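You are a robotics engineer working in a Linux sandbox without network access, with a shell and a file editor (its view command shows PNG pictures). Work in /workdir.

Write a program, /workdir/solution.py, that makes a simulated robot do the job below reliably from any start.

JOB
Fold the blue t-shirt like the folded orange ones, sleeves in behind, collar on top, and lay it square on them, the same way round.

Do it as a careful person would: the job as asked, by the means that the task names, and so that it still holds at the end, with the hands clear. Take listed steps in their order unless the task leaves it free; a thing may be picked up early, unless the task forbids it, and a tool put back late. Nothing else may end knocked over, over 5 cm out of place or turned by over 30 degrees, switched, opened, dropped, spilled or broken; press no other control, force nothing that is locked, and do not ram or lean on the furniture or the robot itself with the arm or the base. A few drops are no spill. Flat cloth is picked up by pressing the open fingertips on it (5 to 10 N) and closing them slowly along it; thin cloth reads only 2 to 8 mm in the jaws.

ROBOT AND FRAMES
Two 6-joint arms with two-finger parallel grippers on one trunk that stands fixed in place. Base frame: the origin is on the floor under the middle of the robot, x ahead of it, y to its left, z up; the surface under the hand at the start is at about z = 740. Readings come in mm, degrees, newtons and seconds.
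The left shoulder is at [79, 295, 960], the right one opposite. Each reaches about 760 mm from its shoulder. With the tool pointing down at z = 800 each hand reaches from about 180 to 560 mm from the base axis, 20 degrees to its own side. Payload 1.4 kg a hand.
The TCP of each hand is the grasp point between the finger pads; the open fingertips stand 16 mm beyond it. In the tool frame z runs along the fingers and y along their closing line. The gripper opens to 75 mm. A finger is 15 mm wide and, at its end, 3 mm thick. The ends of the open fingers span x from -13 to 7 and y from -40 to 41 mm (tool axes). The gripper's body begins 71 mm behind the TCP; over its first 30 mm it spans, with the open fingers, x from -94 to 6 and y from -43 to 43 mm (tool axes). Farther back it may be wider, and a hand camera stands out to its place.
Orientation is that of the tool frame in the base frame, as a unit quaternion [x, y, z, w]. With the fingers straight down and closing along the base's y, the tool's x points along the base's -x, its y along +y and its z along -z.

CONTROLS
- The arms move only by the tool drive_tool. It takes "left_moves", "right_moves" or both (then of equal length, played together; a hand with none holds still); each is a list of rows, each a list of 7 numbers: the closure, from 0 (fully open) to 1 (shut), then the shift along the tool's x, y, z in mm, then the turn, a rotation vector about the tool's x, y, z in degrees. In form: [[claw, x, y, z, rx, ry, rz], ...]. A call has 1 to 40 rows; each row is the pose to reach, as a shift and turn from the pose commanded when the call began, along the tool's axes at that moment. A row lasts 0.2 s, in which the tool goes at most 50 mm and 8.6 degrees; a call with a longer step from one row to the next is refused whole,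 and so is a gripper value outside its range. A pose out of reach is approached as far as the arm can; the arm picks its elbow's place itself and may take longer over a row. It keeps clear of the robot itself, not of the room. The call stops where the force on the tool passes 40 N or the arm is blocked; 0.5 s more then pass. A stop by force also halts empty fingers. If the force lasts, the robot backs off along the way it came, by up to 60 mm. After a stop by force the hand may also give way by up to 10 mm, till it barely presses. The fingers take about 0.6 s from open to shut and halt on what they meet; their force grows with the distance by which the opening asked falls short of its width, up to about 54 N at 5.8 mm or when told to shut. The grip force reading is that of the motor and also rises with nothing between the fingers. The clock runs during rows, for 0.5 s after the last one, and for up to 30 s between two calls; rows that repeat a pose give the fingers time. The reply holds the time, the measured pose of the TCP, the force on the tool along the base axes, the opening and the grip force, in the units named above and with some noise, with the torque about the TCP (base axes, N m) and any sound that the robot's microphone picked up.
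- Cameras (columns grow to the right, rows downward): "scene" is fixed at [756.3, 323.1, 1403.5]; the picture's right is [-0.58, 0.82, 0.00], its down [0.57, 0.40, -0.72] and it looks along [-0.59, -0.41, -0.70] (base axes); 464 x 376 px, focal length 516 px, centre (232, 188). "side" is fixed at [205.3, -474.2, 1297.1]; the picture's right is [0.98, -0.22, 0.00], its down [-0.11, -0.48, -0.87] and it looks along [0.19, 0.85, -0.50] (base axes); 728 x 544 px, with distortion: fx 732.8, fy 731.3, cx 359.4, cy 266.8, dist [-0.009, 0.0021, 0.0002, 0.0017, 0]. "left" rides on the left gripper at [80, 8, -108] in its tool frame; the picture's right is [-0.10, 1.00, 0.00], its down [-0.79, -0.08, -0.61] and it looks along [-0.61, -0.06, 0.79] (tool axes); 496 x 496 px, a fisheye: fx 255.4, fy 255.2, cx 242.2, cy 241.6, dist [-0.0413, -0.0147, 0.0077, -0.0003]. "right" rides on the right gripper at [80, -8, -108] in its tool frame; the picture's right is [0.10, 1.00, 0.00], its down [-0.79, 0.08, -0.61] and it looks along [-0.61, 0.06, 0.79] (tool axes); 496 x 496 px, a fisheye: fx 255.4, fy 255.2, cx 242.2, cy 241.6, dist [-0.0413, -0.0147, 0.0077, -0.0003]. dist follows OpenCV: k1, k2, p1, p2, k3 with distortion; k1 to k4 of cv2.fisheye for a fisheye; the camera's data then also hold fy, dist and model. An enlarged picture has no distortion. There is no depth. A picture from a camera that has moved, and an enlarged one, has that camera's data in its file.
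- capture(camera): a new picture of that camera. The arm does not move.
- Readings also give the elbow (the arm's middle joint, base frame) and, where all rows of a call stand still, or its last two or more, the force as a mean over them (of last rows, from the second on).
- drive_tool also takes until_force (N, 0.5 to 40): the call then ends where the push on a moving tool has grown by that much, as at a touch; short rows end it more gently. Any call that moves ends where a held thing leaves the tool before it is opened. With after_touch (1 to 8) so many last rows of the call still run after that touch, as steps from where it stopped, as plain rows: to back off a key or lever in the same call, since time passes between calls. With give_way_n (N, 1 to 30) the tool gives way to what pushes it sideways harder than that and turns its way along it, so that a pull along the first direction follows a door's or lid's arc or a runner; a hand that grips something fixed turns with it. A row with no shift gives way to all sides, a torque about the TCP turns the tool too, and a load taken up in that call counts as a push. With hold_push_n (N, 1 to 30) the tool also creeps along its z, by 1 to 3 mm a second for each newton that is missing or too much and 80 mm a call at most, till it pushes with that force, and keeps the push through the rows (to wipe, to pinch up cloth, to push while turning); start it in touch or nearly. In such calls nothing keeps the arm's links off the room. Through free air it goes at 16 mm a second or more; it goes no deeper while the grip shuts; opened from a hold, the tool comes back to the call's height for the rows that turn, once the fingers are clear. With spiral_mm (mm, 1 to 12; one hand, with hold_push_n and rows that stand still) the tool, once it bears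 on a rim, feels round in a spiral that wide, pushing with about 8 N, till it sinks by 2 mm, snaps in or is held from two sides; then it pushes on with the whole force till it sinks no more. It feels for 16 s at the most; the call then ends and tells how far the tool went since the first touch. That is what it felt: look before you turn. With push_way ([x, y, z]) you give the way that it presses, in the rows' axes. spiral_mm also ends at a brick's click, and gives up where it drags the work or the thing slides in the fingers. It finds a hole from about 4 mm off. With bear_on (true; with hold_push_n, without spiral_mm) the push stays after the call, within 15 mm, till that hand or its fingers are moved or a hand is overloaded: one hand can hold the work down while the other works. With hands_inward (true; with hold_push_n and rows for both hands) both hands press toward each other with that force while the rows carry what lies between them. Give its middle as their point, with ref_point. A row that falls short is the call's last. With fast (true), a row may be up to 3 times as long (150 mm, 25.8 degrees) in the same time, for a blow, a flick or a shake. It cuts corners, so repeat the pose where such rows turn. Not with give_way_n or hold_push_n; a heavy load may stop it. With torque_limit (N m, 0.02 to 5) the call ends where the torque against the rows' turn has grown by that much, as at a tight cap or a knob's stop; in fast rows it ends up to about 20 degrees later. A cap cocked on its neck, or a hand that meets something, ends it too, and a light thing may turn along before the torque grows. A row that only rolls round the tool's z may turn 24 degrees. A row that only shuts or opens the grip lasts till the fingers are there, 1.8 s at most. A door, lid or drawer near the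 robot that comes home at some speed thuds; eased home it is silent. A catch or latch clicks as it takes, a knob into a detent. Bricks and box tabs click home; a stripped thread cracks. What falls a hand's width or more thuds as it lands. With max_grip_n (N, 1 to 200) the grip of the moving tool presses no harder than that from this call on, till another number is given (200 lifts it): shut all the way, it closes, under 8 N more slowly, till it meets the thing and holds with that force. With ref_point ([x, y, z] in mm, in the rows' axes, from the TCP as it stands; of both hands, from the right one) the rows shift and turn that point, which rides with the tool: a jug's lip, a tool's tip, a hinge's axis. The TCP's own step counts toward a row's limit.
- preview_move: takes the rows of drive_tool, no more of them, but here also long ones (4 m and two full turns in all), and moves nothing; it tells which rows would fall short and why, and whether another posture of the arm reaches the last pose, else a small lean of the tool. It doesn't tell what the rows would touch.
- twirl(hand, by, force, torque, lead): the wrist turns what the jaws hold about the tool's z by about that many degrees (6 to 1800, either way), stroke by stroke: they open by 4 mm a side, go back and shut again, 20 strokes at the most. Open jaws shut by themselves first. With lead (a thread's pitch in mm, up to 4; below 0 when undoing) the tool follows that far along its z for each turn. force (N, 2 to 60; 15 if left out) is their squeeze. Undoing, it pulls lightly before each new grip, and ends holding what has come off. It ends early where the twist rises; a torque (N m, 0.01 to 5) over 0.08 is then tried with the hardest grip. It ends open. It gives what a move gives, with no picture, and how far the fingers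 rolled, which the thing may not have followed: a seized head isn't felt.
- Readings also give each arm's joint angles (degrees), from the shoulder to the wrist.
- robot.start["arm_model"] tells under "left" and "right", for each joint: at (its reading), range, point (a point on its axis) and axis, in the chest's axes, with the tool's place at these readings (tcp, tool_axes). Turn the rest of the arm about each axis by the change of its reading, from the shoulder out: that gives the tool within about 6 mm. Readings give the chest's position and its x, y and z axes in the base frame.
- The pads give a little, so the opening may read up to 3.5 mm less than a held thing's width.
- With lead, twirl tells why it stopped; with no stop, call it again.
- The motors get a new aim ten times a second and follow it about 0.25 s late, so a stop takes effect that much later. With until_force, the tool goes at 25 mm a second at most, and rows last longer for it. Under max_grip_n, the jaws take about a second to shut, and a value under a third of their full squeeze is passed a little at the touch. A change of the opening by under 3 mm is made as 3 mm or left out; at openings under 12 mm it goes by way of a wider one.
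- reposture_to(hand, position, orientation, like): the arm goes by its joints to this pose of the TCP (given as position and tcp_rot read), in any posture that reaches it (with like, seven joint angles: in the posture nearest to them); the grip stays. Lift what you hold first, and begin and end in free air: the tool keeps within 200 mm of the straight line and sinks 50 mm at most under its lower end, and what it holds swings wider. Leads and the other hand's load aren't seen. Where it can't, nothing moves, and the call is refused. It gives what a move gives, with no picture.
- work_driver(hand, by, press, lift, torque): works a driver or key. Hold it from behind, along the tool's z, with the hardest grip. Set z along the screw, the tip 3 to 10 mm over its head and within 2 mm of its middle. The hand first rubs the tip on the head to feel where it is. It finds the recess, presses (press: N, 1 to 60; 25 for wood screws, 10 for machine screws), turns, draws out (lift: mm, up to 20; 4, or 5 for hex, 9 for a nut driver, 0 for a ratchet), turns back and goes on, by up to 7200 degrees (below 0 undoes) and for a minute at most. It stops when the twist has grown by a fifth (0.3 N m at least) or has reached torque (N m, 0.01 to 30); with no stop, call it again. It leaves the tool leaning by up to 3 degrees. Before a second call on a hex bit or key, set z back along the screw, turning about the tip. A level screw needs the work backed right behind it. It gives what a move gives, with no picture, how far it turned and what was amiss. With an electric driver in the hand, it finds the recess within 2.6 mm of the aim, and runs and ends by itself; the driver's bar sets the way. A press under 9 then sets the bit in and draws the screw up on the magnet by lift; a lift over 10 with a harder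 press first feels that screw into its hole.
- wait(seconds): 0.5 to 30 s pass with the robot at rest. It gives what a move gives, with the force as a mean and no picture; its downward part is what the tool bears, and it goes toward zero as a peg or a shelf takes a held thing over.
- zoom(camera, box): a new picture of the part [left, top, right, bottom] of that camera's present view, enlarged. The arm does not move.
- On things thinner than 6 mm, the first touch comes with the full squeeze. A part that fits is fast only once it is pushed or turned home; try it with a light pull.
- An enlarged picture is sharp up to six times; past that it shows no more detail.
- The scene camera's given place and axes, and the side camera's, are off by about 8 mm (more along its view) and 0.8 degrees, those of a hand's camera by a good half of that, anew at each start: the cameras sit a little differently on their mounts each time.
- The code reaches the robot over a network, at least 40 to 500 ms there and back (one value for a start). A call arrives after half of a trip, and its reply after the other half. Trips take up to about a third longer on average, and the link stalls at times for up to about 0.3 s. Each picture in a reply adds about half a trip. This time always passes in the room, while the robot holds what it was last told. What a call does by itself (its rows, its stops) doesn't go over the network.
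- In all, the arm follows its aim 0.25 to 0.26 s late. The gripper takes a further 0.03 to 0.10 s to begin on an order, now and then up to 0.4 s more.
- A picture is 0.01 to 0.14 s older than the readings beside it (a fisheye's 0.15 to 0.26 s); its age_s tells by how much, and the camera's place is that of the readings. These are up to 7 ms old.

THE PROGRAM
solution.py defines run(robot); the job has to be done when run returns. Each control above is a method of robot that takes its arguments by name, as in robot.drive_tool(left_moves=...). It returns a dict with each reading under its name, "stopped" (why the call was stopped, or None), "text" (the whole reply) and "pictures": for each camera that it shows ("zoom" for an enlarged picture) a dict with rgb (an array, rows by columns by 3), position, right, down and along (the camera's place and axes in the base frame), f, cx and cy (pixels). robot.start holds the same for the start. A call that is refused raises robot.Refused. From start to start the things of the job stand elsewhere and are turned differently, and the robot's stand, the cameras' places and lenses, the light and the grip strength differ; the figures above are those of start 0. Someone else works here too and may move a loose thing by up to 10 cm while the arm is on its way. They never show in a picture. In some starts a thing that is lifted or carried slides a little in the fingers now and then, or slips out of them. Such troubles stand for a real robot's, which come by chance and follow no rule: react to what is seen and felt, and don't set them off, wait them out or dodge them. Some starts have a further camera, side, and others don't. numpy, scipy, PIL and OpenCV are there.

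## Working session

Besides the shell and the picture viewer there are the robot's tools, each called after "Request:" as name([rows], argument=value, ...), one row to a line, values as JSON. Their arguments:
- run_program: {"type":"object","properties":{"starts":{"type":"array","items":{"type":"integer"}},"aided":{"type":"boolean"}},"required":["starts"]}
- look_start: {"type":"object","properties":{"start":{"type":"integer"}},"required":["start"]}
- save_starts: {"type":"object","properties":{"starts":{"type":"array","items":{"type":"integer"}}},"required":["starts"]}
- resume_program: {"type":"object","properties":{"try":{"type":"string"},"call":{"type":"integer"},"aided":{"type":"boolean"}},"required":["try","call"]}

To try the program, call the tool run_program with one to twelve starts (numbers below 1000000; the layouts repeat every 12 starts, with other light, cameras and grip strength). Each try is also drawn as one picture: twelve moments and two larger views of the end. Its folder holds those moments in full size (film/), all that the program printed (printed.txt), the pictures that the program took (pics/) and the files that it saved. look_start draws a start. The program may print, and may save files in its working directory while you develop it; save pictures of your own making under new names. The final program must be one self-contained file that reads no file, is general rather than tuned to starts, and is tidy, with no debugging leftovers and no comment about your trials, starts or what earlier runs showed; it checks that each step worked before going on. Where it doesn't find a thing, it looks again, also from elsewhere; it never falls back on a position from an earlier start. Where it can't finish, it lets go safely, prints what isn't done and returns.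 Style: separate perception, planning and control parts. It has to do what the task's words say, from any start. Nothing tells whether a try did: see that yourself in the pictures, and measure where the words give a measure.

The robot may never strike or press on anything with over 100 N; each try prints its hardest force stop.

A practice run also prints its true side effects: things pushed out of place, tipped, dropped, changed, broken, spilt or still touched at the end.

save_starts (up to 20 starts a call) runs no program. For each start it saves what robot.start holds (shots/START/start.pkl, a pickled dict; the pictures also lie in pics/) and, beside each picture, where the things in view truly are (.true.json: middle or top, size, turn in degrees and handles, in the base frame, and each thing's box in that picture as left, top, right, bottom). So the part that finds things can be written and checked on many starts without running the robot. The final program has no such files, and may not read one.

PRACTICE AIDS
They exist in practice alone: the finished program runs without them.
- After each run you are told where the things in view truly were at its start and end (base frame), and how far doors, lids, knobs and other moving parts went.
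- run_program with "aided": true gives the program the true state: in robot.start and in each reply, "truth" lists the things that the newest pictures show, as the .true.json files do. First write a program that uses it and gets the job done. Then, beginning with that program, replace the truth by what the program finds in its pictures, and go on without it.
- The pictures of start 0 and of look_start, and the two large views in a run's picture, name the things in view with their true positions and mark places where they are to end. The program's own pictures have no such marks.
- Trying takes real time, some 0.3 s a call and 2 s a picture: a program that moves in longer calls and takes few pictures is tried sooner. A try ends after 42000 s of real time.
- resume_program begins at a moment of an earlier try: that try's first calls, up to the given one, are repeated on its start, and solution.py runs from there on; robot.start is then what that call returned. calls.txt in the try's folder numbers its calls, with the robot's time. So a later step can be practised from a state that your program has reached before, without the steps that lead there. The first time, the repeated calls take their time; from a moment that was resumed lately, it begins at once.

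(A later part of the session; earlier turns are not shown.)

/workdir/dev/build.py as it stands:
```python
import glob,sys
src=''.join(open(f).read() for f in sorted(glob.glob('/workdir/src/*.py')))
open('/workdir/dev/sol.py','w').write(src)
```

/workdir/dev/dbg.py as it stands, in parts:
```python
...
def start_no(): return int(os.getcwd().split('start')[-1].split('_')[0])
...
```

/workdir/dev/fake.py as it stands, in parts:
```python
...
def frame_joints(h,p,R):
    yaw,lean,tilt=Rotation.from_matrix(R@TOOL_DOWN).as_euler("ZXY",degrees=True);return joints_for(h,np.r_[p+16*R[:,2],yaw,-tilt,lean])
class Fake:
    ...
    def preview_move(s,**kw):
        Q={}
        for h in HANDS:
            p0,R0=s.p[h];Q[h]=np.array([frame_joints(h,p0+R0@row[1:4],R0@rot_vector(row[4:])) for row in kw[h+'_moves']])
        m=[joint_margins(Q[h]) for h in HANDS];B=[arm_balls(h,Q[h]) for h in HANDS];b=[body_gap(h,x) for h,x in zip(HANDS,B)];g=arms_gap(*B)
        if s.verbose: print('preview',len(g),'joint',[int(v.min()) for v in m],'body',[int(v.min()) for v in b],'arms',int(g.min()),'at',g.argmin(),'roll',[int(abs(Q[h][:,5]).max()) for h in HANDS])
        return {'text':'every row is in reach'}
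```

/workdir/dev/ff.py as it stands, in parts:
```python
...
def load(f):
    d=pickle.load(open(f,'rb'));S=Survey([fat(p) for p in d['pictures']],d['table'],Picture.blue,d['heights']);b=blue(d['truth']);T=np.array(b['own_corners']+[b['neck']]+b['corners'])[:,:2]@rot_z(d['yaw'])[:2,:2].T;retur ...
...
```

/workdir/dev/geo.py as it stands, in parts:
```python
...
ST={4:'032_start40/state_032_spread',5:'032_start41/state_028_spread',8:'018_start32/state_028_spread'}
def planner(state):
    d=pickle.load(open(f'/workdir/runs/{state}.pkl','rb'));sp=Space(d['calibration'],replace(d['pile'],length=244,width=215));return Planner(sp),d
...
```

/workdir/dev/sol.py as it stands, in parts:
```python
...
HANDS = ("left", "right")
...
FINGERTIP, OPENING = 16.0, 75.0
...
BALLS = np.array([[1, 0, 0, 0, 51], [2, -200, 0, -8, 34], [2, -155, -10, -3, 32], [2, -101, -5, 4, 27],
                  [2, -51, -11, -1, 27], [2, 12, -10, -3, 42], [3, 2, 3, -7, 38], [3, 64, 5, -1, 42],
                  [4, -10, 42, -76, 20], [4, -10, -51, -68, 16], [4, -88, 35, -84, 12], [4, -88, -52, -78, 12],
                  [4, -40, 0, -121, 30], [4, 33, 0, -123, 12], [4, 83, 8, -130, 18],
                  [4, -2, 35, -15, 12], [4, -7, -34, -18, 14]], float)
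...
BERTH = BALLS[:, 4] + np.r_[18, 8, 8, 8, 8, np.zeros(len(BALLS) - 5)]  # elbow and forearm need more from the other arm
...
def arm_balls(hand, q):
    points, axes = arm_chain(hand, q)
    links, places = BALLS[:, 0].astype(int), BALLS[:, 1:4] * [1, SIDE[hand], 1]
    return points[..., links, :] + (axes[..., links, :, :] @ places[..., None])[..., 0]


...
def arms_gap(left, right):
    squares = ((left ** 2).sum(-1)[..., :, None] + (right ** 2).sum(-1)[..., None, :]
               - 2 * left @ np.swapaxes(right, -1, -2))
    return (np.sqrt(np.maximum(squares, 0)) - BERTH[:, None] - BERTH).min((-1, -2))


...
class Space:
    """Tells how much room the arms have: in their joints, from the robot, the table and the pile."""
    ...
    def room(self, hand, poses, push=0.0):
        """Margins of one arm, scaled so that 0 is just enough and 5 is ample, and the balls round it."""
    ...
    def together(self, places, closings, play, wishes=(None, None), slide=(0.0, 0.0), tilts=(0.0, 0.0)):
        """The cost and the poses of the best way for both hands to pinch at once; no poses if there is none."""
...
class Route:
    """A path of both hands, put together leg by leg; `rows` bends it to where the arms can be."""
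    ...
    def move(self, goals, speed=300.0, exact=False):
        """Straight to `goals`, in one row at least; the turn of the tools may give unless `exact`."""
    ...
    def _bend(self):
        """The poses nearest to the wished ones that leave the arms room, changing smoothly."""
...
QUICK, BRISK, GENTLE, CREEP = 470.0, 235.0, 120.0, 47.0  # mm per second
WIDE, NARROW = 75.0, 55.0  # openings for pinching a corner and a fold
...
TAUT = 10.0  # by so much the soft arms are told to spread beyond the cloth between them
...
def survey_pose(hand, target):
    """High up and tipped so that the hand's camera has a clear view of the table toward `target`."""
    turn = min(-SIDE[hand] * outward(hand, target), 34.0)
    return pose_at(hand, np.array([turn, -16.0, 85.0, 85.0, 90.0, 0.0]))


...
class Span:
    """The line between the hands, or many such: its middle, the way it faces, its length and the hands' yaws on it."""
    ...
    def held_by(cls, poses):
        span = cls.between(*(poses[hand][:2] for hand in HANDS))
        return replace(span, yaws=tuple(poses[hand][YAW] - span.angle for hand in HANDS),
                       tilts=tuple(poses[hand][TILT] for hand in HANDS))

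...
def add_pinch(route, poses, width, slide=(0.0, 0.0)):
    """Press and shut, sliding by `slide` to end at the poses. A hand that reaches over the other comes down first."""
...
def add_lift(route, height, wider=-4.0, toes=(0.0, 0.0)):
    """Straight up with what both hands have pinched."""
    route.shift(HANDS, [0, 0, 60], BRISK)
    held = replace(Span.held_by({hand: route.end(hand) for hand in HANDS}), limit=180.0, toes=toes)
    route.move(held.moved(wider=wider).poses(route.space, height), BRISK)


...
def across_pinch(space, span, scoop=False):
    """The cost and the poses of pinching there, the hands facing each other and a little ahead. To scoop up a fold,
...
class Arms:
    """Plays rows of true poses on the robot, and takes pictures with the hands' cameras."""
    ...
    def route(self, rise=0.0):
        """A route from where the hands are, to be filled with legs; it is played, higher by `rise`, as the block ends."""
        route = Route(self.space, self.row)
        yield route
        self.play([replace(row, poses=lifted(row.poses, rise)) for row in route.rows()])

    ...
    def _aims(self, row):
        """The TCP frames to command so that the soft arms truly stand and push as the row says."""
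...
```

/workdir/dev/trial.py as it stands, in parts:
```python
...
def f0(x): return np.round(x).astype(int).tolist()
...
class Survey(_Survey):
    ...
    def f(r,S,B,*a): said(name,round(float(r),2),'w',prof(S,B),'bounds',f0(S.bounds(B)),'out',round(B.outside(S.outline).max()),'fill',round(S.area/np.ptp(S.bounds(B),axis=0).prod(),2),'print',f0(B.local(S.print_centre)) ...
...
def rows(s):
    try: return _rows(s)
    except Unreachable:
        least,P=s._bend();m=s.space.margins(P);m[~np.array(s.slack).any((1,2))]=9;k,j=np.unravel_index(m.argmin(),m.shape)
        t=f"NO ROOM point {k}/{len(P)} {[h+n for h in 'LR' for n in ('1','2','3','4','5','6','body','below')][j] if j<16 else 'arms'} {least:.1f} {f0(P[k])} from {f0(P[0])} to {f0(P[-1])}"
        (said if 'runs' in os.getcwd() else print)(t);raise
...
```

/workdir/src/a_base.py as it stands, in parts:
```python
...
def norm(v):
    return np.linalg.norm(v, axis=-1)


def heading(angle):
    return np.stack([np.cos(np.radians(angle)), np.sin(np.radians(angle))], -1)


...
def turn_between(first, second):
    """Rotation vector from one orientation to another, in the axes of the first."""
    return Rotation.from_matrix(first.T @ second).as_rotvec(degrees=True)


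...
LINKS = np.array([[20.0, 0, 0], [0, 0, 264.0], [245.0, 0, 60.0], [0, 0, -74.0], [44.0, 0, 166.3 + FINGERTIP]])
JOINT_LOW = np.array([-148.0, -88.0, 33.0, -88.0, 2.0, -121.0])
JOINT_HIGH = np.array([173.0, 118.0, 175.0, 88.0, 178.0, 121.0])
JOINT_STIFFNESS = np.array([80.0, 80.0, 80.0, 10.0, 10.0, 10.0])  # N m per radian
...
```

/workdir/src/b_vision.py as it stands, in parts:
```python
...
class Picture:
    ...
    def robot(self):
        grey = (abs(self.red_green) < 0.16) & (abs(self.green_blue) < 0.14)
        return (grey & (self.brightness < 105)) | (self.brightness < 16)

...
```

```bash
cd /workdir/dev && sed -i 's/2.0, -121.0\])/2.0, -120.0])/; s/178.0, 121.0\])/178.0, 120.0])/' ../src/a_base.py && python3 build.py && cat > /tmp/m1map2.py <<'E'
import sys;sys.path.insert(0,'/workdir/dev')
from chain import *
def gap(sp,p): return min(arms_gap(sp.room('left',p['left'],a)[1],sp.room('right',p['right'],b)[1]) for a in(0,7.) for b in (0,7.))
P,d=planner(ST[10]);sp=Space(P.space.calibration)
p={'left':np.array([481,241,740,-11,0,0.]),'right':np.array([361,243,740,19,45,0.])};print('033_70',gap(sp,p))
P,d=planner('029_start35/state_137_halve');p={'left':np.array([485,129,740,4,0,0.]),'right':np.array([353,120,740,4,40,0.])};print('035',gap(P.space,p))
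ys=np.arange(-100,301,50)
for a in(-90,-80):
    print('angle',a,*[f'{y:11d}' for y in ys])
    for x in range(400,521,20):
        row=[]
        for y in ys:
            c,p=across_pinch(sp,Span(np.array([x,y],float),a,118.))
            if p: H=Span.held_by(p);row.append(f'{gap(sp,p):4.0f}{"i" if H.yaws[0]<0 else "o"}{H.tilts[0]:3.0f}{H.tilts[1]:3.0f}')
            else: row.append('          .')
        print('     ',x,*row)
E
OMP_NUM_THREADS=1 python3 /tmp/m1map2.py; grep -h "fall short" ../runs/03[23]_start*/log.txt | cut -c1-420 | head
```

```text
033_70 28.284005374595694
035 23.991616508850477
angle -90        -100         -50           0          50         100         150         200         250         300
      400           .           .   10o  0 40    8o  0 30    9o  0 30   11o  0 30    9o  0 30           .           .
      420           .   10o 20 45    9o 20 45   11o  5 45   22o  0 45   21o  0 45   20o  0 45           .           .
      440           .    8o 25 45   10o 20 45    9o 15 45   13o  5 45   20o  0 45   20o  0 45           .           .
      460           .           .   10o 20 45    9o 15 45    9o  5 45   13o  5 45   16o  5 45           .           .
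      480           .           .    9o 25 45    8o 25 45    8o 15 45    9o 10 45    9o 10 45           .           .
      500           .           .           .    9o 20 45           .           .    9o 10 45           .           .
      520           .           .           .           .           .           .           .           .           .
angle -80        -100         -50           0          50         100         150         200         250         300
      400           .   11i  5 35    9o  0 35    8o  0 30    9o  0 30   11o  0 30   11o  0 30   16o  0 40           .
      420           .    9o 20 45    9o 20 45   19o  0 45   20o  0 45   20o  0 45   20o  0 45   21o  0 45           .
      440           .    8o 25 45    9o 20 45   12o  5 45   21o  0 45   21o  0 45   21o  0 45   22o  0 45           .
      460           .           .    9o 20 45    8o 20 45   17o  5 45   14o  5 45   19o  0 45   18o  5 45           .
      480           .           .    8o 25 45    8o 20 45    8o 10 45   15o  5 45   17o  5 45           .           .
      500           .           .           .    8o 25 45           .    9o 10 45   10o 10 45           .           .
      520           .           .           .    8o 25 45           .    8o 20 45    9o 20 45           .           .
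PREVIEW right hand would fall short: row 18, 19, 20, 21, 22, 23, 24, 25, 26 (row 18: the arm would meet the other arm; short by 51.0 mm and 6.0 degrees; another posture of the arm reaches the last pose)
>> PRINT spread: right hand would fall short: row 18, 19, 20, 21, 22, 23, 24, 25, 26 (row 18: the arm would meet the other arm; short by 51.0 mm and 6.0 degrees; another posture of the arm reaches the last pose)
sol.Unreachable: right hand would fall short: row 18, 19, 20, 21, 22, 23, 24, 25, 26 (row 18: the arm would meet the other arm; short by 51.0 mm and 6.0 degrees; another posture of the arm reaches the last pose)
PREVIEW left hand would fall short: row 18 (row 18: the arm would meet the other arm; short by 6.0 mm and 1.0 degrees; another posture of the arm reaches the last pose)
>> PRINT spread: left hand would fall short: row 18 (row 18: the arm would meet the other arm; short by 6.0 mm and 1.0 degrees; another posture of the arm reaches the last pose)
sol.Unreachable: left hand would fall short: row 18 (row 18: the arm would meet the other arm; short by 6.0 mm and 1.0 degrees; another posture of the arm reaches the last pose)
PREVIEW right hand would fall short: row 18 (row 18: the arm would meet the other arm; short by 5.0 mm and 0.0 degrees; another posture of the arm reaches the last pose)
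>> PRINT halve: right hand would fall short: row 18 (row 18: the arm would meet the other arm; short by 5.0 mm and 0.0 degrees; another posture of the arm reaches the last pose)
sol.Unreachable: right hand would fall short: row 18 (row 18: the arm would meet the other arm; short by 5.0 mm and 0.0 degrees; another posture of the arm reaches the last pose)
PREVIEW right hand would fall short: row 18 (row 18: the arm would meet the other arm; short by 5.0 mm and 0.0 degrees; another posture of the arm reaches the last pose)
```

```bash
cd /workdir/dev && cat rows.py dbg.py | head -70; grep -n -B3 "PREVIEW right" ../runs/033_start70/log.txt | cut -c1-200 | head -5; grep -n preview ../runs/033_start70/calls.txt | cut -c1-80 | tail -12
```

```text
"""rows.py run call : true poses commanded in that drive call"""
import sys;sys.path.insert(0,'/workdir/dev')
from fake import *
import glob
def calls(run):
    f=open(f'/workdir/runs/{run}/calls.pkl','rb');out=[]
    while True:
        try: out.append(pickle.load(f))
        except EOFError: return out
if __name__=='__main__':
    run=sys.argv[1];C=pickle.load(open(sorted(glob.glob(f'/workdir/runs/{run}/state*'))[0],'rb'))['calibration'];cs=[c for c in calls(run) if c[1]=='drive_tool']
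    for (n0,_,_,r0),(n,_,kw,r) in zip(cs,cs[1:]):
        if str(n) not in sys.argv[2:]: continue
        print('call',n,kw.get('fast'),r['stopped'])
        for i in range(len(kw['left_moves'])):
            P=[]
            for h in HANDS:
                R0=Rotation.from_quat(r0[h+'_tcp_rot']).as_matrix();row=kw[h+'_moves'][i];P.append(C.true_pose(h,frame_joints(h,r0[h+'_position']+R0@row[1:4],R0@rot_vector(row[4:]))))
            print(i+1,np.round(P[0]),np.round(P[1]),'gap',round(norm(P[0][:3]-P[1][:3])),round(bearing(P[0][:2]-P[1][:2])))
        P=[C.true_pose(h,np.delete(r[h+'_joint angles'],2)) for h in HANDS];print('end',np.round(P[0]),np.round(P[1]),round(norm(P[0][:3]-P[1][:3])))
"""development wrapper: logs every call and saves pictures"""
import sys,os,time,pickle,traceback
sys.path.insert(0,'/workdir/dev')
import numpy as np
np.set_printoptions(precision=1,suppress=True,linewidth=200)
LOG=None
def log(*a):
    global LOG
    if LOG is None: LOG=open('log.txt','a')
    print(*a,file=LOG,flush=True)
def start_no(): return int(os.getcwd().split('start')[-1].split('_')[0])
def blue(truth):
    for t in truth or []:
        if t['name'].startswith('blue'): return t
class Spy:
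    def __init__(s,robot):
        s.r=robot;s.start=robot.start;s.Refused=robot.Refused;s.n=0;s.last=robot.start;s.truth=robot.start.get('truth');s.t0=time.time();s.tag='';s.seen=[]
    def __getattr__(s,name):
        def call(**kw):
            t=time.time();r=getattr(s.r,name)(**kw);s.n+=1
            if name=='preview_move':
                if 'every row' not in r['text']: log('PREVIEW',r['text'])
                return r
            s.seen=r.get('truth') or s.seen
            if blue(r.get('truth')): s.truth=r['truth']
            if name in('capture','zoom'):
                pic=dict(r['pictures']['zoom' if name=='zoom' else kw['camera']])
                pickle.dump({'pic':pic,'cam':kw['camera'],'read':{k:v for k,v in s.last.items() if k not in('pictures','arm_model')},'truth':r.get('truth')},open(f"shot_{s.n:03d}_{kw['camera']}{'_z' if name=='zoom' else ''}.pkl",'wb'))
                log(f"#{s.n} {name} {kw['camera']} real={time.time()-t:.0f}")
            else:
                if 'time_s' in r: s.last=r
                pickle.dump((s.n,name,kw,{k:v for k,v in r.items() if k!='pictures'}),open('calls.pkl','ab'))
                n=max([len(v) for k,v in kw.items() if k.endswith('_moves')]+[0])
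                log(f"#{s.n} {name} t={r.get('time_s')} real={time.time()-t:.0f}/{time.time()-s.t0:.0f} rows={n}",{k:v for k,v in kw.items() if not k.endswith('_moves')} or '',
                    *[f"{h[0].upper()} {np.round(r[h+'_position']).astype(int).tolist()} F{np.round(r[h+'_force']).astype(int).tolist()} w{r[h+'_grip_width']}" for h in('left','right') if h+'_position' in r],r.get('stopped') or '')
                extra=[l for l in r['text'].split('\n') if l and not l.startswith(('left_','right_','time_s','chest','left joints','right joints','truth'))]
                if extra: log('    TEXT',' | '.join(extra)[:400])
            return r
        return call
def draw(S,name,marks=(),polys=(),half=380):
    """top view mosaic: robot at the bottom, its left on the left"""
    import cv2,sol
    c=S.centre if S.found else np.array([450,50.]);g=sol.Grid(c-half,c+half,1.5);best=np.full(g.shape,-1e9);im=np.zeros((*g.shape,3),np.float32)
    for p in S.pictures:
        px=g.pixels(p,sol.CLOTH_Z);ok=sol.sample(~sol.grow(sol.shrink(p.robot(),2),4),px)>.9
        w=np.where(ok,-sol.norm(g.points-p.position[:2])*(1 if p.fisheye is not None else .5),-1e8);u=w>best;im[u]=sol.sample(p.rgb,px)[u];best[u]=w[u]
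    im=np.clip(im*1.25,0,255).astype(np.uint8)[...,::-1].copy()
    T=lambda P:(g.shape[0]-1-g.to_cells(P)[...,::-1]).astype(np.int32)
    im=im.transpose(1,0,2)[::-1,::-1].copy()
    if S.found: cv2.polylines(im,[T(S.outline)],True,(255,255,255),1)
140->> frame c[417, 236] a-90.6 L470 W186
141->> strip_flaw 0.43 w [195, 194, 184, 181, 191] bounds [[-238, -104], [231, 99]] out 10 fill 0.91 print [75, 3]
142->> packet lay [320, 220] 20.0 238 0.9 [80, 110]
143:PREVIEW right hand would fall short: row 18 (row 18: the arm would meet the other arm; short by 5.0 mm and 0.0 degrees; another posture of the arm reaches the last pose)
--
211:211 442.0 s preview_move
213:213 447.3 s preview_move
215:215 453.6 s preview_move
221:221 488.9 s preview_move
223:223 497.7 s preview_move
225:225 507.0 s preview_move
227:227 508.7 s preview_move
233:233 519.6 s preview_move
235:235 525.5 s preview_move
237:237 530.0 s preview_move
239:239 535.7 s preview_move
241:241 544.2 s preview_move
```

```bash
cd /workdir/dev && cat > exp_pv.py <<'E'
"previews of two-handed routes"
from trial import *
def go(robot,seconds=330):
    d=pickle.load(open('/workdir/runs/033_start62/state_028_spread.pkl','rb'));A=Arms(robot,d['calibration']);sp=A.space;rng=np.random.default_rng(start_no());out=[];t=time.time()
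    with A.route() as r: r.move({h:survey_pose(h,np.array([430,60.])) for h in HANDS},QUICK)
    while time.time()-t<seconds:
        kind=rng.choice(['m1','m1','m1','d','any']);side=rng.choice([1,-1]);sp.caution=rng.uniform(-16,4);slide=(0,0);w=WIDE
        if kind=='m1': c,p=across_pinch(sp,Span(np.array([rng.uniform(390,520),side*rng.uniform(-60,250)]),-side*rng.uniform(55,95),rng.uniform(105,128)))
        elif kind=='d': s=Span(np.array([rng.uniform(270,400),rng.uniform(-280,280)]),rng.uniform(-30,30),rng.uniform(105,135));c,p=across_pinch(sp,s,True);slide=24*heading(s.angle);w=NARROW
        else: s=Span(np.array([rng.uniform(330,560),rng.uniform(-250,250)]),side*rng.uniform(45,125),rng.uniform(130,400));c,p=sp.together([s.place(h) for h in HANDS],rng.uniform(0,180,2),60)
        if not p: continue
        r=Route(sp,A.row);add_pinch(r,p,w,slide);H=Span.held_by(p);add_lift(r,*((80,) if kind=='any' else (190,TAUT,(24,24))))
        bend=r._bend();r._bend=lambda:(1,bend[1]);rows=r.rows();rows=rows[:-40:3]+rows[-40+len(rows[:-40:3]):];moves=([],[]);aims=[]
        for row in rows:
            a=A._aims(row);aims.append(a)
            for i,(place,axes) in enumerate(a): o,f=A.aims[i];moves[i].append(np.r_[1-row.widths[i]/OPENING,f.T@(place-o),turn_between(f,axes)].tolist())
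        try: text=robot.preview_move(left_moves=moves[0],right_moves=moves[1])['text']
        except robot.Refused as e: text='REFUSED '+str(e)
        out.append(dict(kind=kind,rows=rows,aims=aims,text=text,least=bend[0],p=p))
    pickle.dump(out,open('pv.pkl','wb'));print(len(out),sum('fall short' in o['text'] for o in out))
E
cat > ../solution.py <<'E'
import sys
sys.path.insert(0,'/workdir/dev')
def run(robot):
    import exp_pv
    exp_pv.go(robot)
E
sed -n 1,40p fake.py; sed -n '/def readings_for/,/^$/p;/def true_pose/,/^$/p' ../src/b_vision.py
```

```text
"""kinematic stand-in to catch errors before a slow run"""
from kit import *
def frame_joints(h,p,R):
    yaw,lean,tilt=Rotation.from_matrix(R@TOOL_DOWN).as_euler("ZXY",degrees=True);return joints_for(h,np.r_[p+16*R[:,2],yaw,-tilt,lean])
class Fake:
    class Refused(Exception):pass
    def __init__(s,st,aim=None):
        s.start=pickle.load(open(f'/workdir/shots/{st}/start.pkl','rb'));s.st=st;s.t=0;s.verbose=True
        s.truth=pickle.load(open(f'/workdir/dev/cal_{st}.pkl','rb'))[2];s.start['truth']=s.truth
        s.p={h:(np.array(s.start[h+'_position']),Rotation.from_quat(s.start[h+'_tcp_rot']).as_matrix()) for h in HANDS}
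        if aim:
            a=pickle.load(open(f'/workdir/runs/{aim}.pkl','rb'));s.p=dict(a) if isinstance(a,dict) else dict(zip(HANDS,a));s.start.update(s.reply())
    def reply(s):
        r={'stopped':None,'text':'','time_s':round(s.t,1),'truth':s.truth}
        for h in HANDS:
            r[h+'_position']=s.p[h][0].tolist();r[h+'_tcp_rot']=Rotation.from_matrix(s.p[h][1]).as_quat();r[h+'_force']=[0,0,0];r[h+'_grip_width']=5.
            r[h+'_joint angles']=np.insert(frame_joints(h,*s.p[h]),2,0)
        return r
    def drive_tool(s,fast=False,**kw):
        for h in HANDS:
            if h+'_moves' not in kw: continue
            p0,R0=s.p[h];assert len(kw[h+'_moves'])<=40
            for row in kw[h+'_moves']:
                p,R=p0+R0@row[1:4],R0@rot_vector(row[4:]);k=3 if fast else 1
                assert 0<=row[0]<=1 and norm(p-s.p[h][0])<=50*k and norm(turn_between(s.p[h][1],R))<=8.6*k,(norm(p-s.p[h][0]),norm(turn_between(s.p[h][1],R)))
                s.p[h]=p,R
            n=len(kw[h+'_moves'])
        s.t+=n*.2+.8;return s.reply()
    def wait(s,seconds): s.t+=seconds;return s.reply()
    def capture(s,camera): return {'pictures':{camera:s.start['pictures'][camera]},'truth':s.truth}
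    def zoom(s,camera,box): return {'pictures':{'zoom':s.start['pictures'][camera]},'truth':s.truth}
    def preview_move(s,**kw):
        Q={}
        for h in HANDS:
            p0,R0=s.p[h];Q[h]=np.array([frame_joints(h,p0+R0@row[1:4],R0@rot_vector(row[4:])) for row in kw[h+'_moves']])
        m=[joint_margins(Q[h]) for h in HANDS];B=[arm_balls(h,Q[h]) for h in HANDS];b=[body_gap(h,x) for h,x in zip(HANDS,B)];g=arms_gap(*B)
        if s.verbose: print('preview',len(g),'joint',[int(v.min()) for v in m],'body',[int(v.min()) for v in b],'arms',int(g.min()),'at',g.argmin(),'roll',[int(abs(Q[h][:,5]).max()) for h in HANDS])
        return {'text':'every row is in reach'}
    def true_pose(self, hand, readings):
        return pose_at(hand, bent_joints(hand, readings, self.errors[hand][:6]))

    def readings_for(self, hand, joints):
        """The motor readings at which the links truly stand at these joint angles."""
        return 2 * joints - bent_joints(hand, joints, self.errors[hand][:6])
```

Request:
run_program(starts=[0,1], aided=true)

```text
start 0: the program ran to its end; ended at 249 s after 500 calls; force stops 0; side effects: none; picture: runs/037_start0/film.png
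truly, at the start (base frame, mm): blue t-shirt middle [490.0, 77.0, 766.0], its own corners (two of the hem, then the upper outer ends) [[435.0, 53.0, 746.0], [461.0, 101.0, 742.0], [500.0, 44.0, 741.0], [486.0, 223.0, 747.0]], the middle of its top edge [529.0, 116.0, 742.0], 20% lying open; folded orange t-shirt middle [560.0, -316.0, 771.0], turned -92.0 degrees; folded orange t-shirt middle [557.0, -315.0, 750.0], turned -95.0 degrees
truly, at the end (base frame, mm): blue t-shirt middle [490.0, 77.0, 766.0], its own corners (two of the hem, then the upper outer ends) [[435.0, 53.0, 746.0], [461.0, 101.0, 742.0], [500.0, 44.0, 741.0], [486.0, 223.0, 747.0]], the middle of its top edge [529.0, 116.0, 742.0], 20% lying open
498 22

start 1: the program ran to its end; ended at 324 s after 430 calls; force stops 0; side effects: none; picture: runs/037_start1/film.png
truly, at the start (base frame, mm): blue t-shirt middle [498.0, 130.0, 766.0], its own corners (two of the hem, then the upper outer ends) [[442.0, 109.0, 746.0], [471.0, 155.0, 742.0], [507.0, 96.0, 741.0], [504.0, 276.0, 747.0]], the middle of its top edge [540.0, 166.0, 742.0], 20% lying open; folded orange t-shirt middle [450.0, -377.0, 771.0], turned -80.0 degrees; folded orange t-shirt middle [450.0, -367.0, 750.0], turned -83.0 degrees
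truly, at the end (base frame, mm): blue t-shirt middle [498.0, 130.0, 766.0], its own corners (two of the hem, then the upper outer ends) [[442.0, 109.0, 746.0], [471.0, 155.0, 742.0], [507.0, 96.0, 741.0], [504.0, 276.0, 747.0]], the middle of its top edge [540.0, 166.0, 742.0], 20% lying open; folded orange t-shirt middle [450.0, -377.0, 771.0], turned -80.0 degrees
428 26
```

```bash
cd /workdir/dev && cat > /tmp/pv.py <<'E'
import sys,re;sys.path.insert(0,'/workdir/dev')
from fake import *
import trial
from trial import f0
D=sum((pickle.load(open(f'/workdir/runs/037_start{k}/pv.pkl','rb')) for k in(0,1)),[]);C=pickle.load(open('/workdir/runs/033_start62/state_028_spread.pkl','rb'))['calibration'];sp=Space(C)
okg={k:[] for k in('m1','d','any')}
for o in D:
    Q=[np.array([frame_joints(h,*a[i]) for a in o['aims']]) for i,h in enumerate(HANDS)];B=[arm_balls(h,q) for h,q in zip(HANDS,Q)]
    G=norm(B[0][:,:,None]-B[1][:,None])-BERTH[:,None]-BERTH;g=G.min((1,2));o['B']=B
    if 'fall short' in o['text'] or 'REFUSED' in o['text']:
        m=re.findall(r'\(row (\d+): ([^;]*); short by ([\d.]+)',o['text']);k,why,by=min((int(a),b,c) for a,b,c in m) if m else (1,o['text'],0)
        print(o['kind'],k,len(g),why[-22:],by,'gap',round(g[k-1]),np.unravel_index(G[k-1].argmin(),G[0].shape)[0],np.unravel_index(G[k-1].argmin(),G[0].shape)[1],'least',round(o['least'],1),f0(o['rows'][k-1].poses),f0(o['rows'][k-1].pushes))
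    else: k=g.argmin();okg[o['kind']].append((round(g.min()),*map(int,np.unravel_index(G[k].argmin(),G[0].shape))))
for k,v in okg.items(): print(k,len(v),np.percentile([x[0] for x in v],[0,5,25,50]),sorted(v)[:25])
E
python3 /tmp/pv.py | cut -c1-400
```

```text
m1 18 38 uld meet the other arm 17.0 gap -12 11 5 least -5.0 [[430, 86, 789, -19, 36, -13], [542, 16, 740, -23, 35, 0]] [0, 7]
m1 18 39 uld meet the other arm 8.0 gap -5 2 7 least -0.3 [[574, 158, 740, -4, 15, 0], [456, 166, 785, 7, 43, 3]] [7, 0]
any 38 38 uld meet the other arm 7.0 gap 28 0 5 least 3.5 [[552, 246, 820, 0, 14, -2], [222, 189, 820, 152, 3, -4]] [0, 0]
any 20 37 uld meet the other arm 10.0 gap 10 7 2 least 3.8 [[361, -45, 785, -158, -4, 3], [526, 18, 740, 80, 40, 0]] [0, 7]
any 19 36 uld meet the other arm 30.0 gap -10 7 2 least 0.7 [[334, -90, 785, -100, 19, 6], [460, -9, 740, -64, 0, 0]] [0, 7]
m1 17 37 uld meet the other arm 40.0 gap -9 7 2 least 0.0 [[428, -120, 785, -10, 40, -10], [542, -111, 740, -1, 10, 0]] [0, 7]
m1 17 38 uld meet the other arm 4.0 gap -5 7 0 least 0.3 [[361, -90, 785, 9, 28, -6], [466, -81, 740, 0, 0, 0]] [0, 7]
any 23 35 uld meet the other arm 9.0 gap 15 0 5 least 5.1 [[670, 75, 740, -36, 45, 0], [318, 134, 748, -57, -2, 0]] [7, 0]
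any 38 38 uld meet the other arm 8.0 gap 31 7 0 least 4.4 [[222, -186, 820, -157, 2, 7], [501, -201, 820, 20, 5, 1]] [0, 0]
m1 17 36 uld meet the other arm 10.0 gap 11 7 0 least 3.4 [[384, -170, 785, 5, 59, 1], [498, -165, 740, -3, 0, 0]] [0, 7]
m1 18 37 uld meet the other arm 16.0 gap 14 7 0 least 3.6 [[383, -218, 785, -2, 57, 3], [502, -234, 740, -13, 0, 0]] [0, 7]
m1 17 37 uld meet the other arm 14.0 gap -7 11 5 least -4.4 [[415, 123, 791, -5, 40, -4], [524, 36, 740, -20, 35, 0]] [0, 7]
m1 18 37 uld meet the other arm 18.0 gap -9 11 5 least -2.7 [[416, 77, 788, -14, 36, -25], [538, 30, 740, -17, 35, 0]] [0, 7]
m1 17 37 uld meet the other arm 25.0 gap -7 7 2 least 0.6 [[438, -133, 785, -12, 42, -9], [547, -127, 740, -2, 10, 0]] [0, 7]
m1 17 38 uld meet the other arm 12.0 gap 0 7 2 least 1.0 [[339, -68, 785, -15, 26, -5], [463, -64, 740, 2, 0, 0]] [0, 7]
m1 18 36 uld meet the other arm 30.0 gap -8 7 2 least 0.9 [[443, -186, 785, -19, 43, -10], [555, -178, 740, 4, 10, 0]] [0, 7]
m1 17 36 uld meet the other arm 12.0 gap 15 7 0 least 1.5 [[388, -190, 785, 4, 60, 1], [501, -190, 740, -5, 0, 0]] [0, 7]
any 19 37 uld meet the other arm 5.0 gap 15 7 2 least 4.1 [[244, -116, 785, -143, 41, 2], [611, -82, 740, -10, 40, 0]] [0, 7]
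m1 17 40 uld meet the other arm 50.0 gap -13 7 2 least 0.1 [[438, -151, 785, -2, 39, -5], [546, -151, 740, -6, 10, 0]] [0, 7]
m1 18 37 uld meet the other arm 41.0 gap -19 11 5 least -5.1 [[458, 43, 785, -16, 37, -12], [574, 6, 740, -13, 35, 0]] [0, 7]
m1 18 37 uld meet the other arm 10.0 gap -17 7 4 least -5.1 [[389, 112, 790, 18, 41, 0], [504, 40, 740, -22, 30, 0]] [0, 7]
any 22 36 uld meet the other arm 3.0 gap -3 3 7 least 1.2 [[647, -8, 740, -23, 45, 0], [301, 149, 755, 113, 48, -2]] [7, 0]
m1 18 37 uld meet the other arm 30.0 gap -16 7 3 least -4.7 [[403, 56, 785, 10, 47, 3], [520, 46, 740, -10, 30, 0]] [0, 7]
m1 19 37 uld meet the other arm 12.0 gap -8 7 10 least -1.8 [[552, -8, 740, 21, 40, 0], [443, -74, 785, 83, 57, 7]] [7, 0]
any 18 34 uld meet the other arm 11.0 gap 9 7 2 least 3.7 [[318, 27, 785, -101, 2, 4], [598, -28, 740, 2, 30, 0]] [0, 7]
m1 18 38 uld meet the other arm 20.0 gap -11 11 5 least -2.2 [[421, 98, 788, -10, 36, -18], [517, 19, 740, -31, 35, 0]] [0, 7]
m1 18 38 uld meet the other arm 13.0 gap -9 11 5 least -4.7 [[451, 62, 789, -25, 34, -13], [552, -30, 740, -36, 35, 0]] [0, 7]
m1 18 37 uld meet the other arm 4.0 gap 11 7 0 least 3.5 [[400, -220, 785, -4, 62, 2], [526, -221, 740, -1, 5, 0]] [0, 7]
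m1 18 37 uld meet the other arm 9.0 gap -5 11 5 least -3.0 [[403, 104, 788, -31, 33, -27], [506, 18, 740, -36, 35, 0]] [0, 7]
m1 18 38 uld meet the other arm 22.0 gap 14 7 0 least 4.0 [[383, -213, 785, -2, 61, 2], [509, -217, 740, -7, 0, 0]] [0, 7]
any 37 37 uld meet the other arm 2.0 gap 22 7 0 least 4.1 [[240, -134, 820, -146, 2, 7], [618, -87, 820, -6, 39, 17]] [0, 0]
m1 17 37 uld meet the other arm 6.0 gap -3 6 11 least -4.5 [[488, -39, 740, 27, 30, 0], [381, -140, 794, 0, 38, -1]] [7, 0]
m1 17 37 uld meet the other arm 18.0 gap -6 2 7 least -0.2 [[527, 128, 740, 5, 5, 0], [402, 128, 785, 12, 34, 8]] [7, 0]
m1 18 38 uld meet the other arm 18.0 gap -12 11 5 least -3.9 [[452, 48, 788, -22, 38, -22], [572, 0, 740, -13, 35, 0]] [0, 7]
m1 17 36 uld meet the other arm 4.0 gap 14 7 0 least 3.4 [[381, -207, 785, -2, 57, 1], [497, -216, 740, -9, 0, 0]] [0, 7]
any 36 36 uld meet the other arm 2.0 gap 35 0 5 least 3.9 [[478, 261, 820, 51, 0, 0], [229, 207, 820, 134, 7, -9]] [0, 0]
m1 18 38 uld meet the other arm 18.0 gap -5 13 16 least -2.7 [[516, -16, 740, 33, 35, 0], [418, -103, 788, -9, 42, 13]] [7, 0]
any 18 34 uld meet the other arm 37.0 gap -15 2 7 least -1.8 [[553, -81, 740, -27, 45, 0], [304, 70, 785, 40, 25, -2]] [7, 0]
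any 18 34 uld meet the other arm 23.0 gap 2 2 7 least 2.5 [[505, -46, 740, -92, 30, 0], [388, 16, 785, -16, 42, 0]] [7, 0]
m1 17 37 uld meet the other arm 26.0 gap -2 7 2 least 1.8 [[420, -124, 785, -5, 40, -7], [541, -129, 740, -7, 10, 0]] [0, 7]
m1 17 38 uld meet the other arm 32.0 gap -2 7 0 least 0.5 [[438, -142, 785, -12, 48, -9], [552, -136, 740, -2, 10, 0]] [0, 7]
m1 18 39 uld meet the other arm 19.0 gap -10 5 2 least -2.9 [[438, 33, 789, 23, 49, 9], [553, 1, 740, -5, 25, 0]] [0, 7]
any 19 35 uld meet the other arm 4.0 gap -13 2 7 least -1.4 [[674, 59, 740, -9, 45, 0], [384, 229, 785, 74, 62, -1]] [7, 0]
m1 18 39 uld meet the other arm 24.0 gap -1 7 2 least 1.6 [[449, -173, 785, -20, 42, -6], [570, -202, 740, -14, 10, 0]] [0, 7]
m1 17 36 uld meet the other arm 36.0 gap -1 5 0 least -1.3 [[332, -140, 785, 15, 9, -7], [459, -133, 740, 3, 0, 0]] [0, 7]
m1 17 38 uld meet the other arm 9.0 gap -2 7 4 least -4.4 [[449, 56, 792, 22, 50, -6], [571, -4, 740, -5, 30, 0]] [0, 7]
m1 17 38 uld meet the other arm 11.0 gap -2 7 0 least 1.1 [[389, -87, 785, 14, 62, 1], [504, -77, 740, 0, 5, 0]] [0, 7]
any 36 36 uld meet the other arm 3.0 gap 28 5 0 least 5.4 [[229, -221, 820, -146, 10, 14], [437, -228, 820, 41, 3, 0]] [0, 0]
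m1 541 [-28. -14.   4.  11.] [(-28, 16, 14), (-26, 16, 14), (-25, 16, 14), (-25, 16, 14), (-24, 14, 11), (-23, 14, 16), (-23, 14, 16), (-23, 16, 14), (-23, 16, 14), (-22, 14, 16), (-21, 14, 16), (-21, 14, 16), (-21, 14, 16), (-21, 16, 14), (-21, 16, 14), (-21, 16, 14), (-20, 16, 14), (-20, 16, 14), (-20, 16, 14), (-19, 16, 14), (-17, 16, 14), (-16, 16, 14), (-16, 16, 14), (-16, 16, 14), (-15, 14, 
d 201 [16. 26. 27. 28.] [(16, 11, 11), (19, 10, 11), (19, 11, 11), (24, 11, 11), (24, 11, 11), (25, 11, 11), (25, 11, 11), (25, 11, 11), (25, 11, 11), (26, 11, 11), (26, 11, 11), (26, 11, 11), (26, 11, 11), (26, 11, 11), (26, 11, 11), (26, 11, 11), (26, 11, 11), (26, 11, 11), (26, 11, 11), (26, 11, 11), (26, 11, 11), (26, 11, 11), (26, 11, 11), (26, 11, 11), (26, 11, 11)]
any 136 [-8.   6.8 16.  26. ] [(-8, 7, 2), (-1, 2, 7), (-1, 7, 2), (4, 7, 0), (5, 2, 7), (5, 7, 0), (6, 7, 3), (7, 7, 2), (8, 2, 7), (8, 7, 2), (8, 7, 2), (9, 2, 7), (9, 2, 7), (9, 7, 2), (9, 14, 14), (10, 2, 7), (10, 2, 7), (10, 7, 0), (11, 2, 7), (11, 5, 0), (12, 2, 7), (12, 7, 2), (13, 2, 5), (13, 3, 7), (13, 5, 11)]
```

```bash
cd /workdir/dev && cat > /tmp/pv2.py <<'E'
import sys,re;sys.path.insert(0,'/workdir/dev')
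from fake import *
import sol,trial
sol.BALLS=B2=np.vstack([BALLS[:1],[[1,0,0,-70,48],[1,0,0,-140,48]],BALLS[1:]]);R0=np.r_[BERTH[0],60,60,BERTH[1:]]
D=sum((pickle.load(open(f'/workdir/runs/037_start{k}/pv.pkl','rb')) for k in(0,1)),[]);N=[];P=[]
for o in D:
    Q=[np.array([frame_joints(h,*a[i]) for a in o['aims']]) for i,h in enumerate(HANDS)];B=[sol.arm_balls(h,q) for h,q in zip(HANDS,Q)]
    G=norm(B[0][:,:,None]-B[1][:,None]);G[:,10:,10:]=999;G[:,-2:]=999;G[:,:,-2:]=999
    m=re.findall(r'\(row (\d+): ([^;]*); short by ([\d.]+)',o['text'])
    k,_,by=min((int(a),b,float(c)) for a,b,c in m) if m else (99,0,0)
    N+=[g for g in G[:k-1] if (g-R0[:,None]-R0).min()<40]
    if m: P.append((G[k-1],by))
N=np.array(N);by=np.array([p[1] for p in P]);P=np.array([p[0] for p in P])
gap=lambda G,R:(G-R[:,None]-R).min((1,2))
print(len(N),np.round(np.sort(gap(P,R0))),np.round(np.percentile(gap(N,R0),[0,.5,1,2,5,10])))
f=lambda R:np.r_[3*np.maximum(gap(P,R)+1,0),np.maximum(1-gap(N,R),0)*.5,(R-R0)*.4]
R=least_squares(f,R0).x;print(np.round(R-B2[:,4]));print(np.round(np.sort(gap(P,R))),np.round(np.percentile(gap(N,R),[0,.5,1,2,5,10])))
E
python3 /tmp/pv2.py
```

```text
6739 [-54. -39. -26. -24. -19. -17. -17. -16. -16. -15. -13. -13. -12. -12. -12. -12. -11. -11. -10. -10. -10.  -9.  -9.  -9.  -9.  -8.  -8.  -7.  -7.  -6.  -5.  -5.  -5.  -4.  -4.  -3.  -3.  -2.  -2.
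  -2.  -1.  -1.   0.   2.   9.  10.  15.  15.] [-17.  -4.   0.   4.  10.  13.]
[29.  6.  2.  8. 18.  8.  3.  3.  0. -4.  0.  0.  0. -1.  0.  0.  0.  0.  0.]
[-40. -25. -23. -21. -20. -20. -20. -16. -15. -15. -14. -14. -14. -14. -13. -12. -12. -12. -12. -12. -11. -10. -10.  -9.  -9.  -8.  -8.  -8.  -8.  -7.  -6.  -6.  -6.  -4.  -4.  -4.  -2.  -2.  -1.
  -1.  -1.  -1.  -1.   0.   0.   1.   2.   3.] [-20.  -3.  -0.   2.   6.  10.]
```

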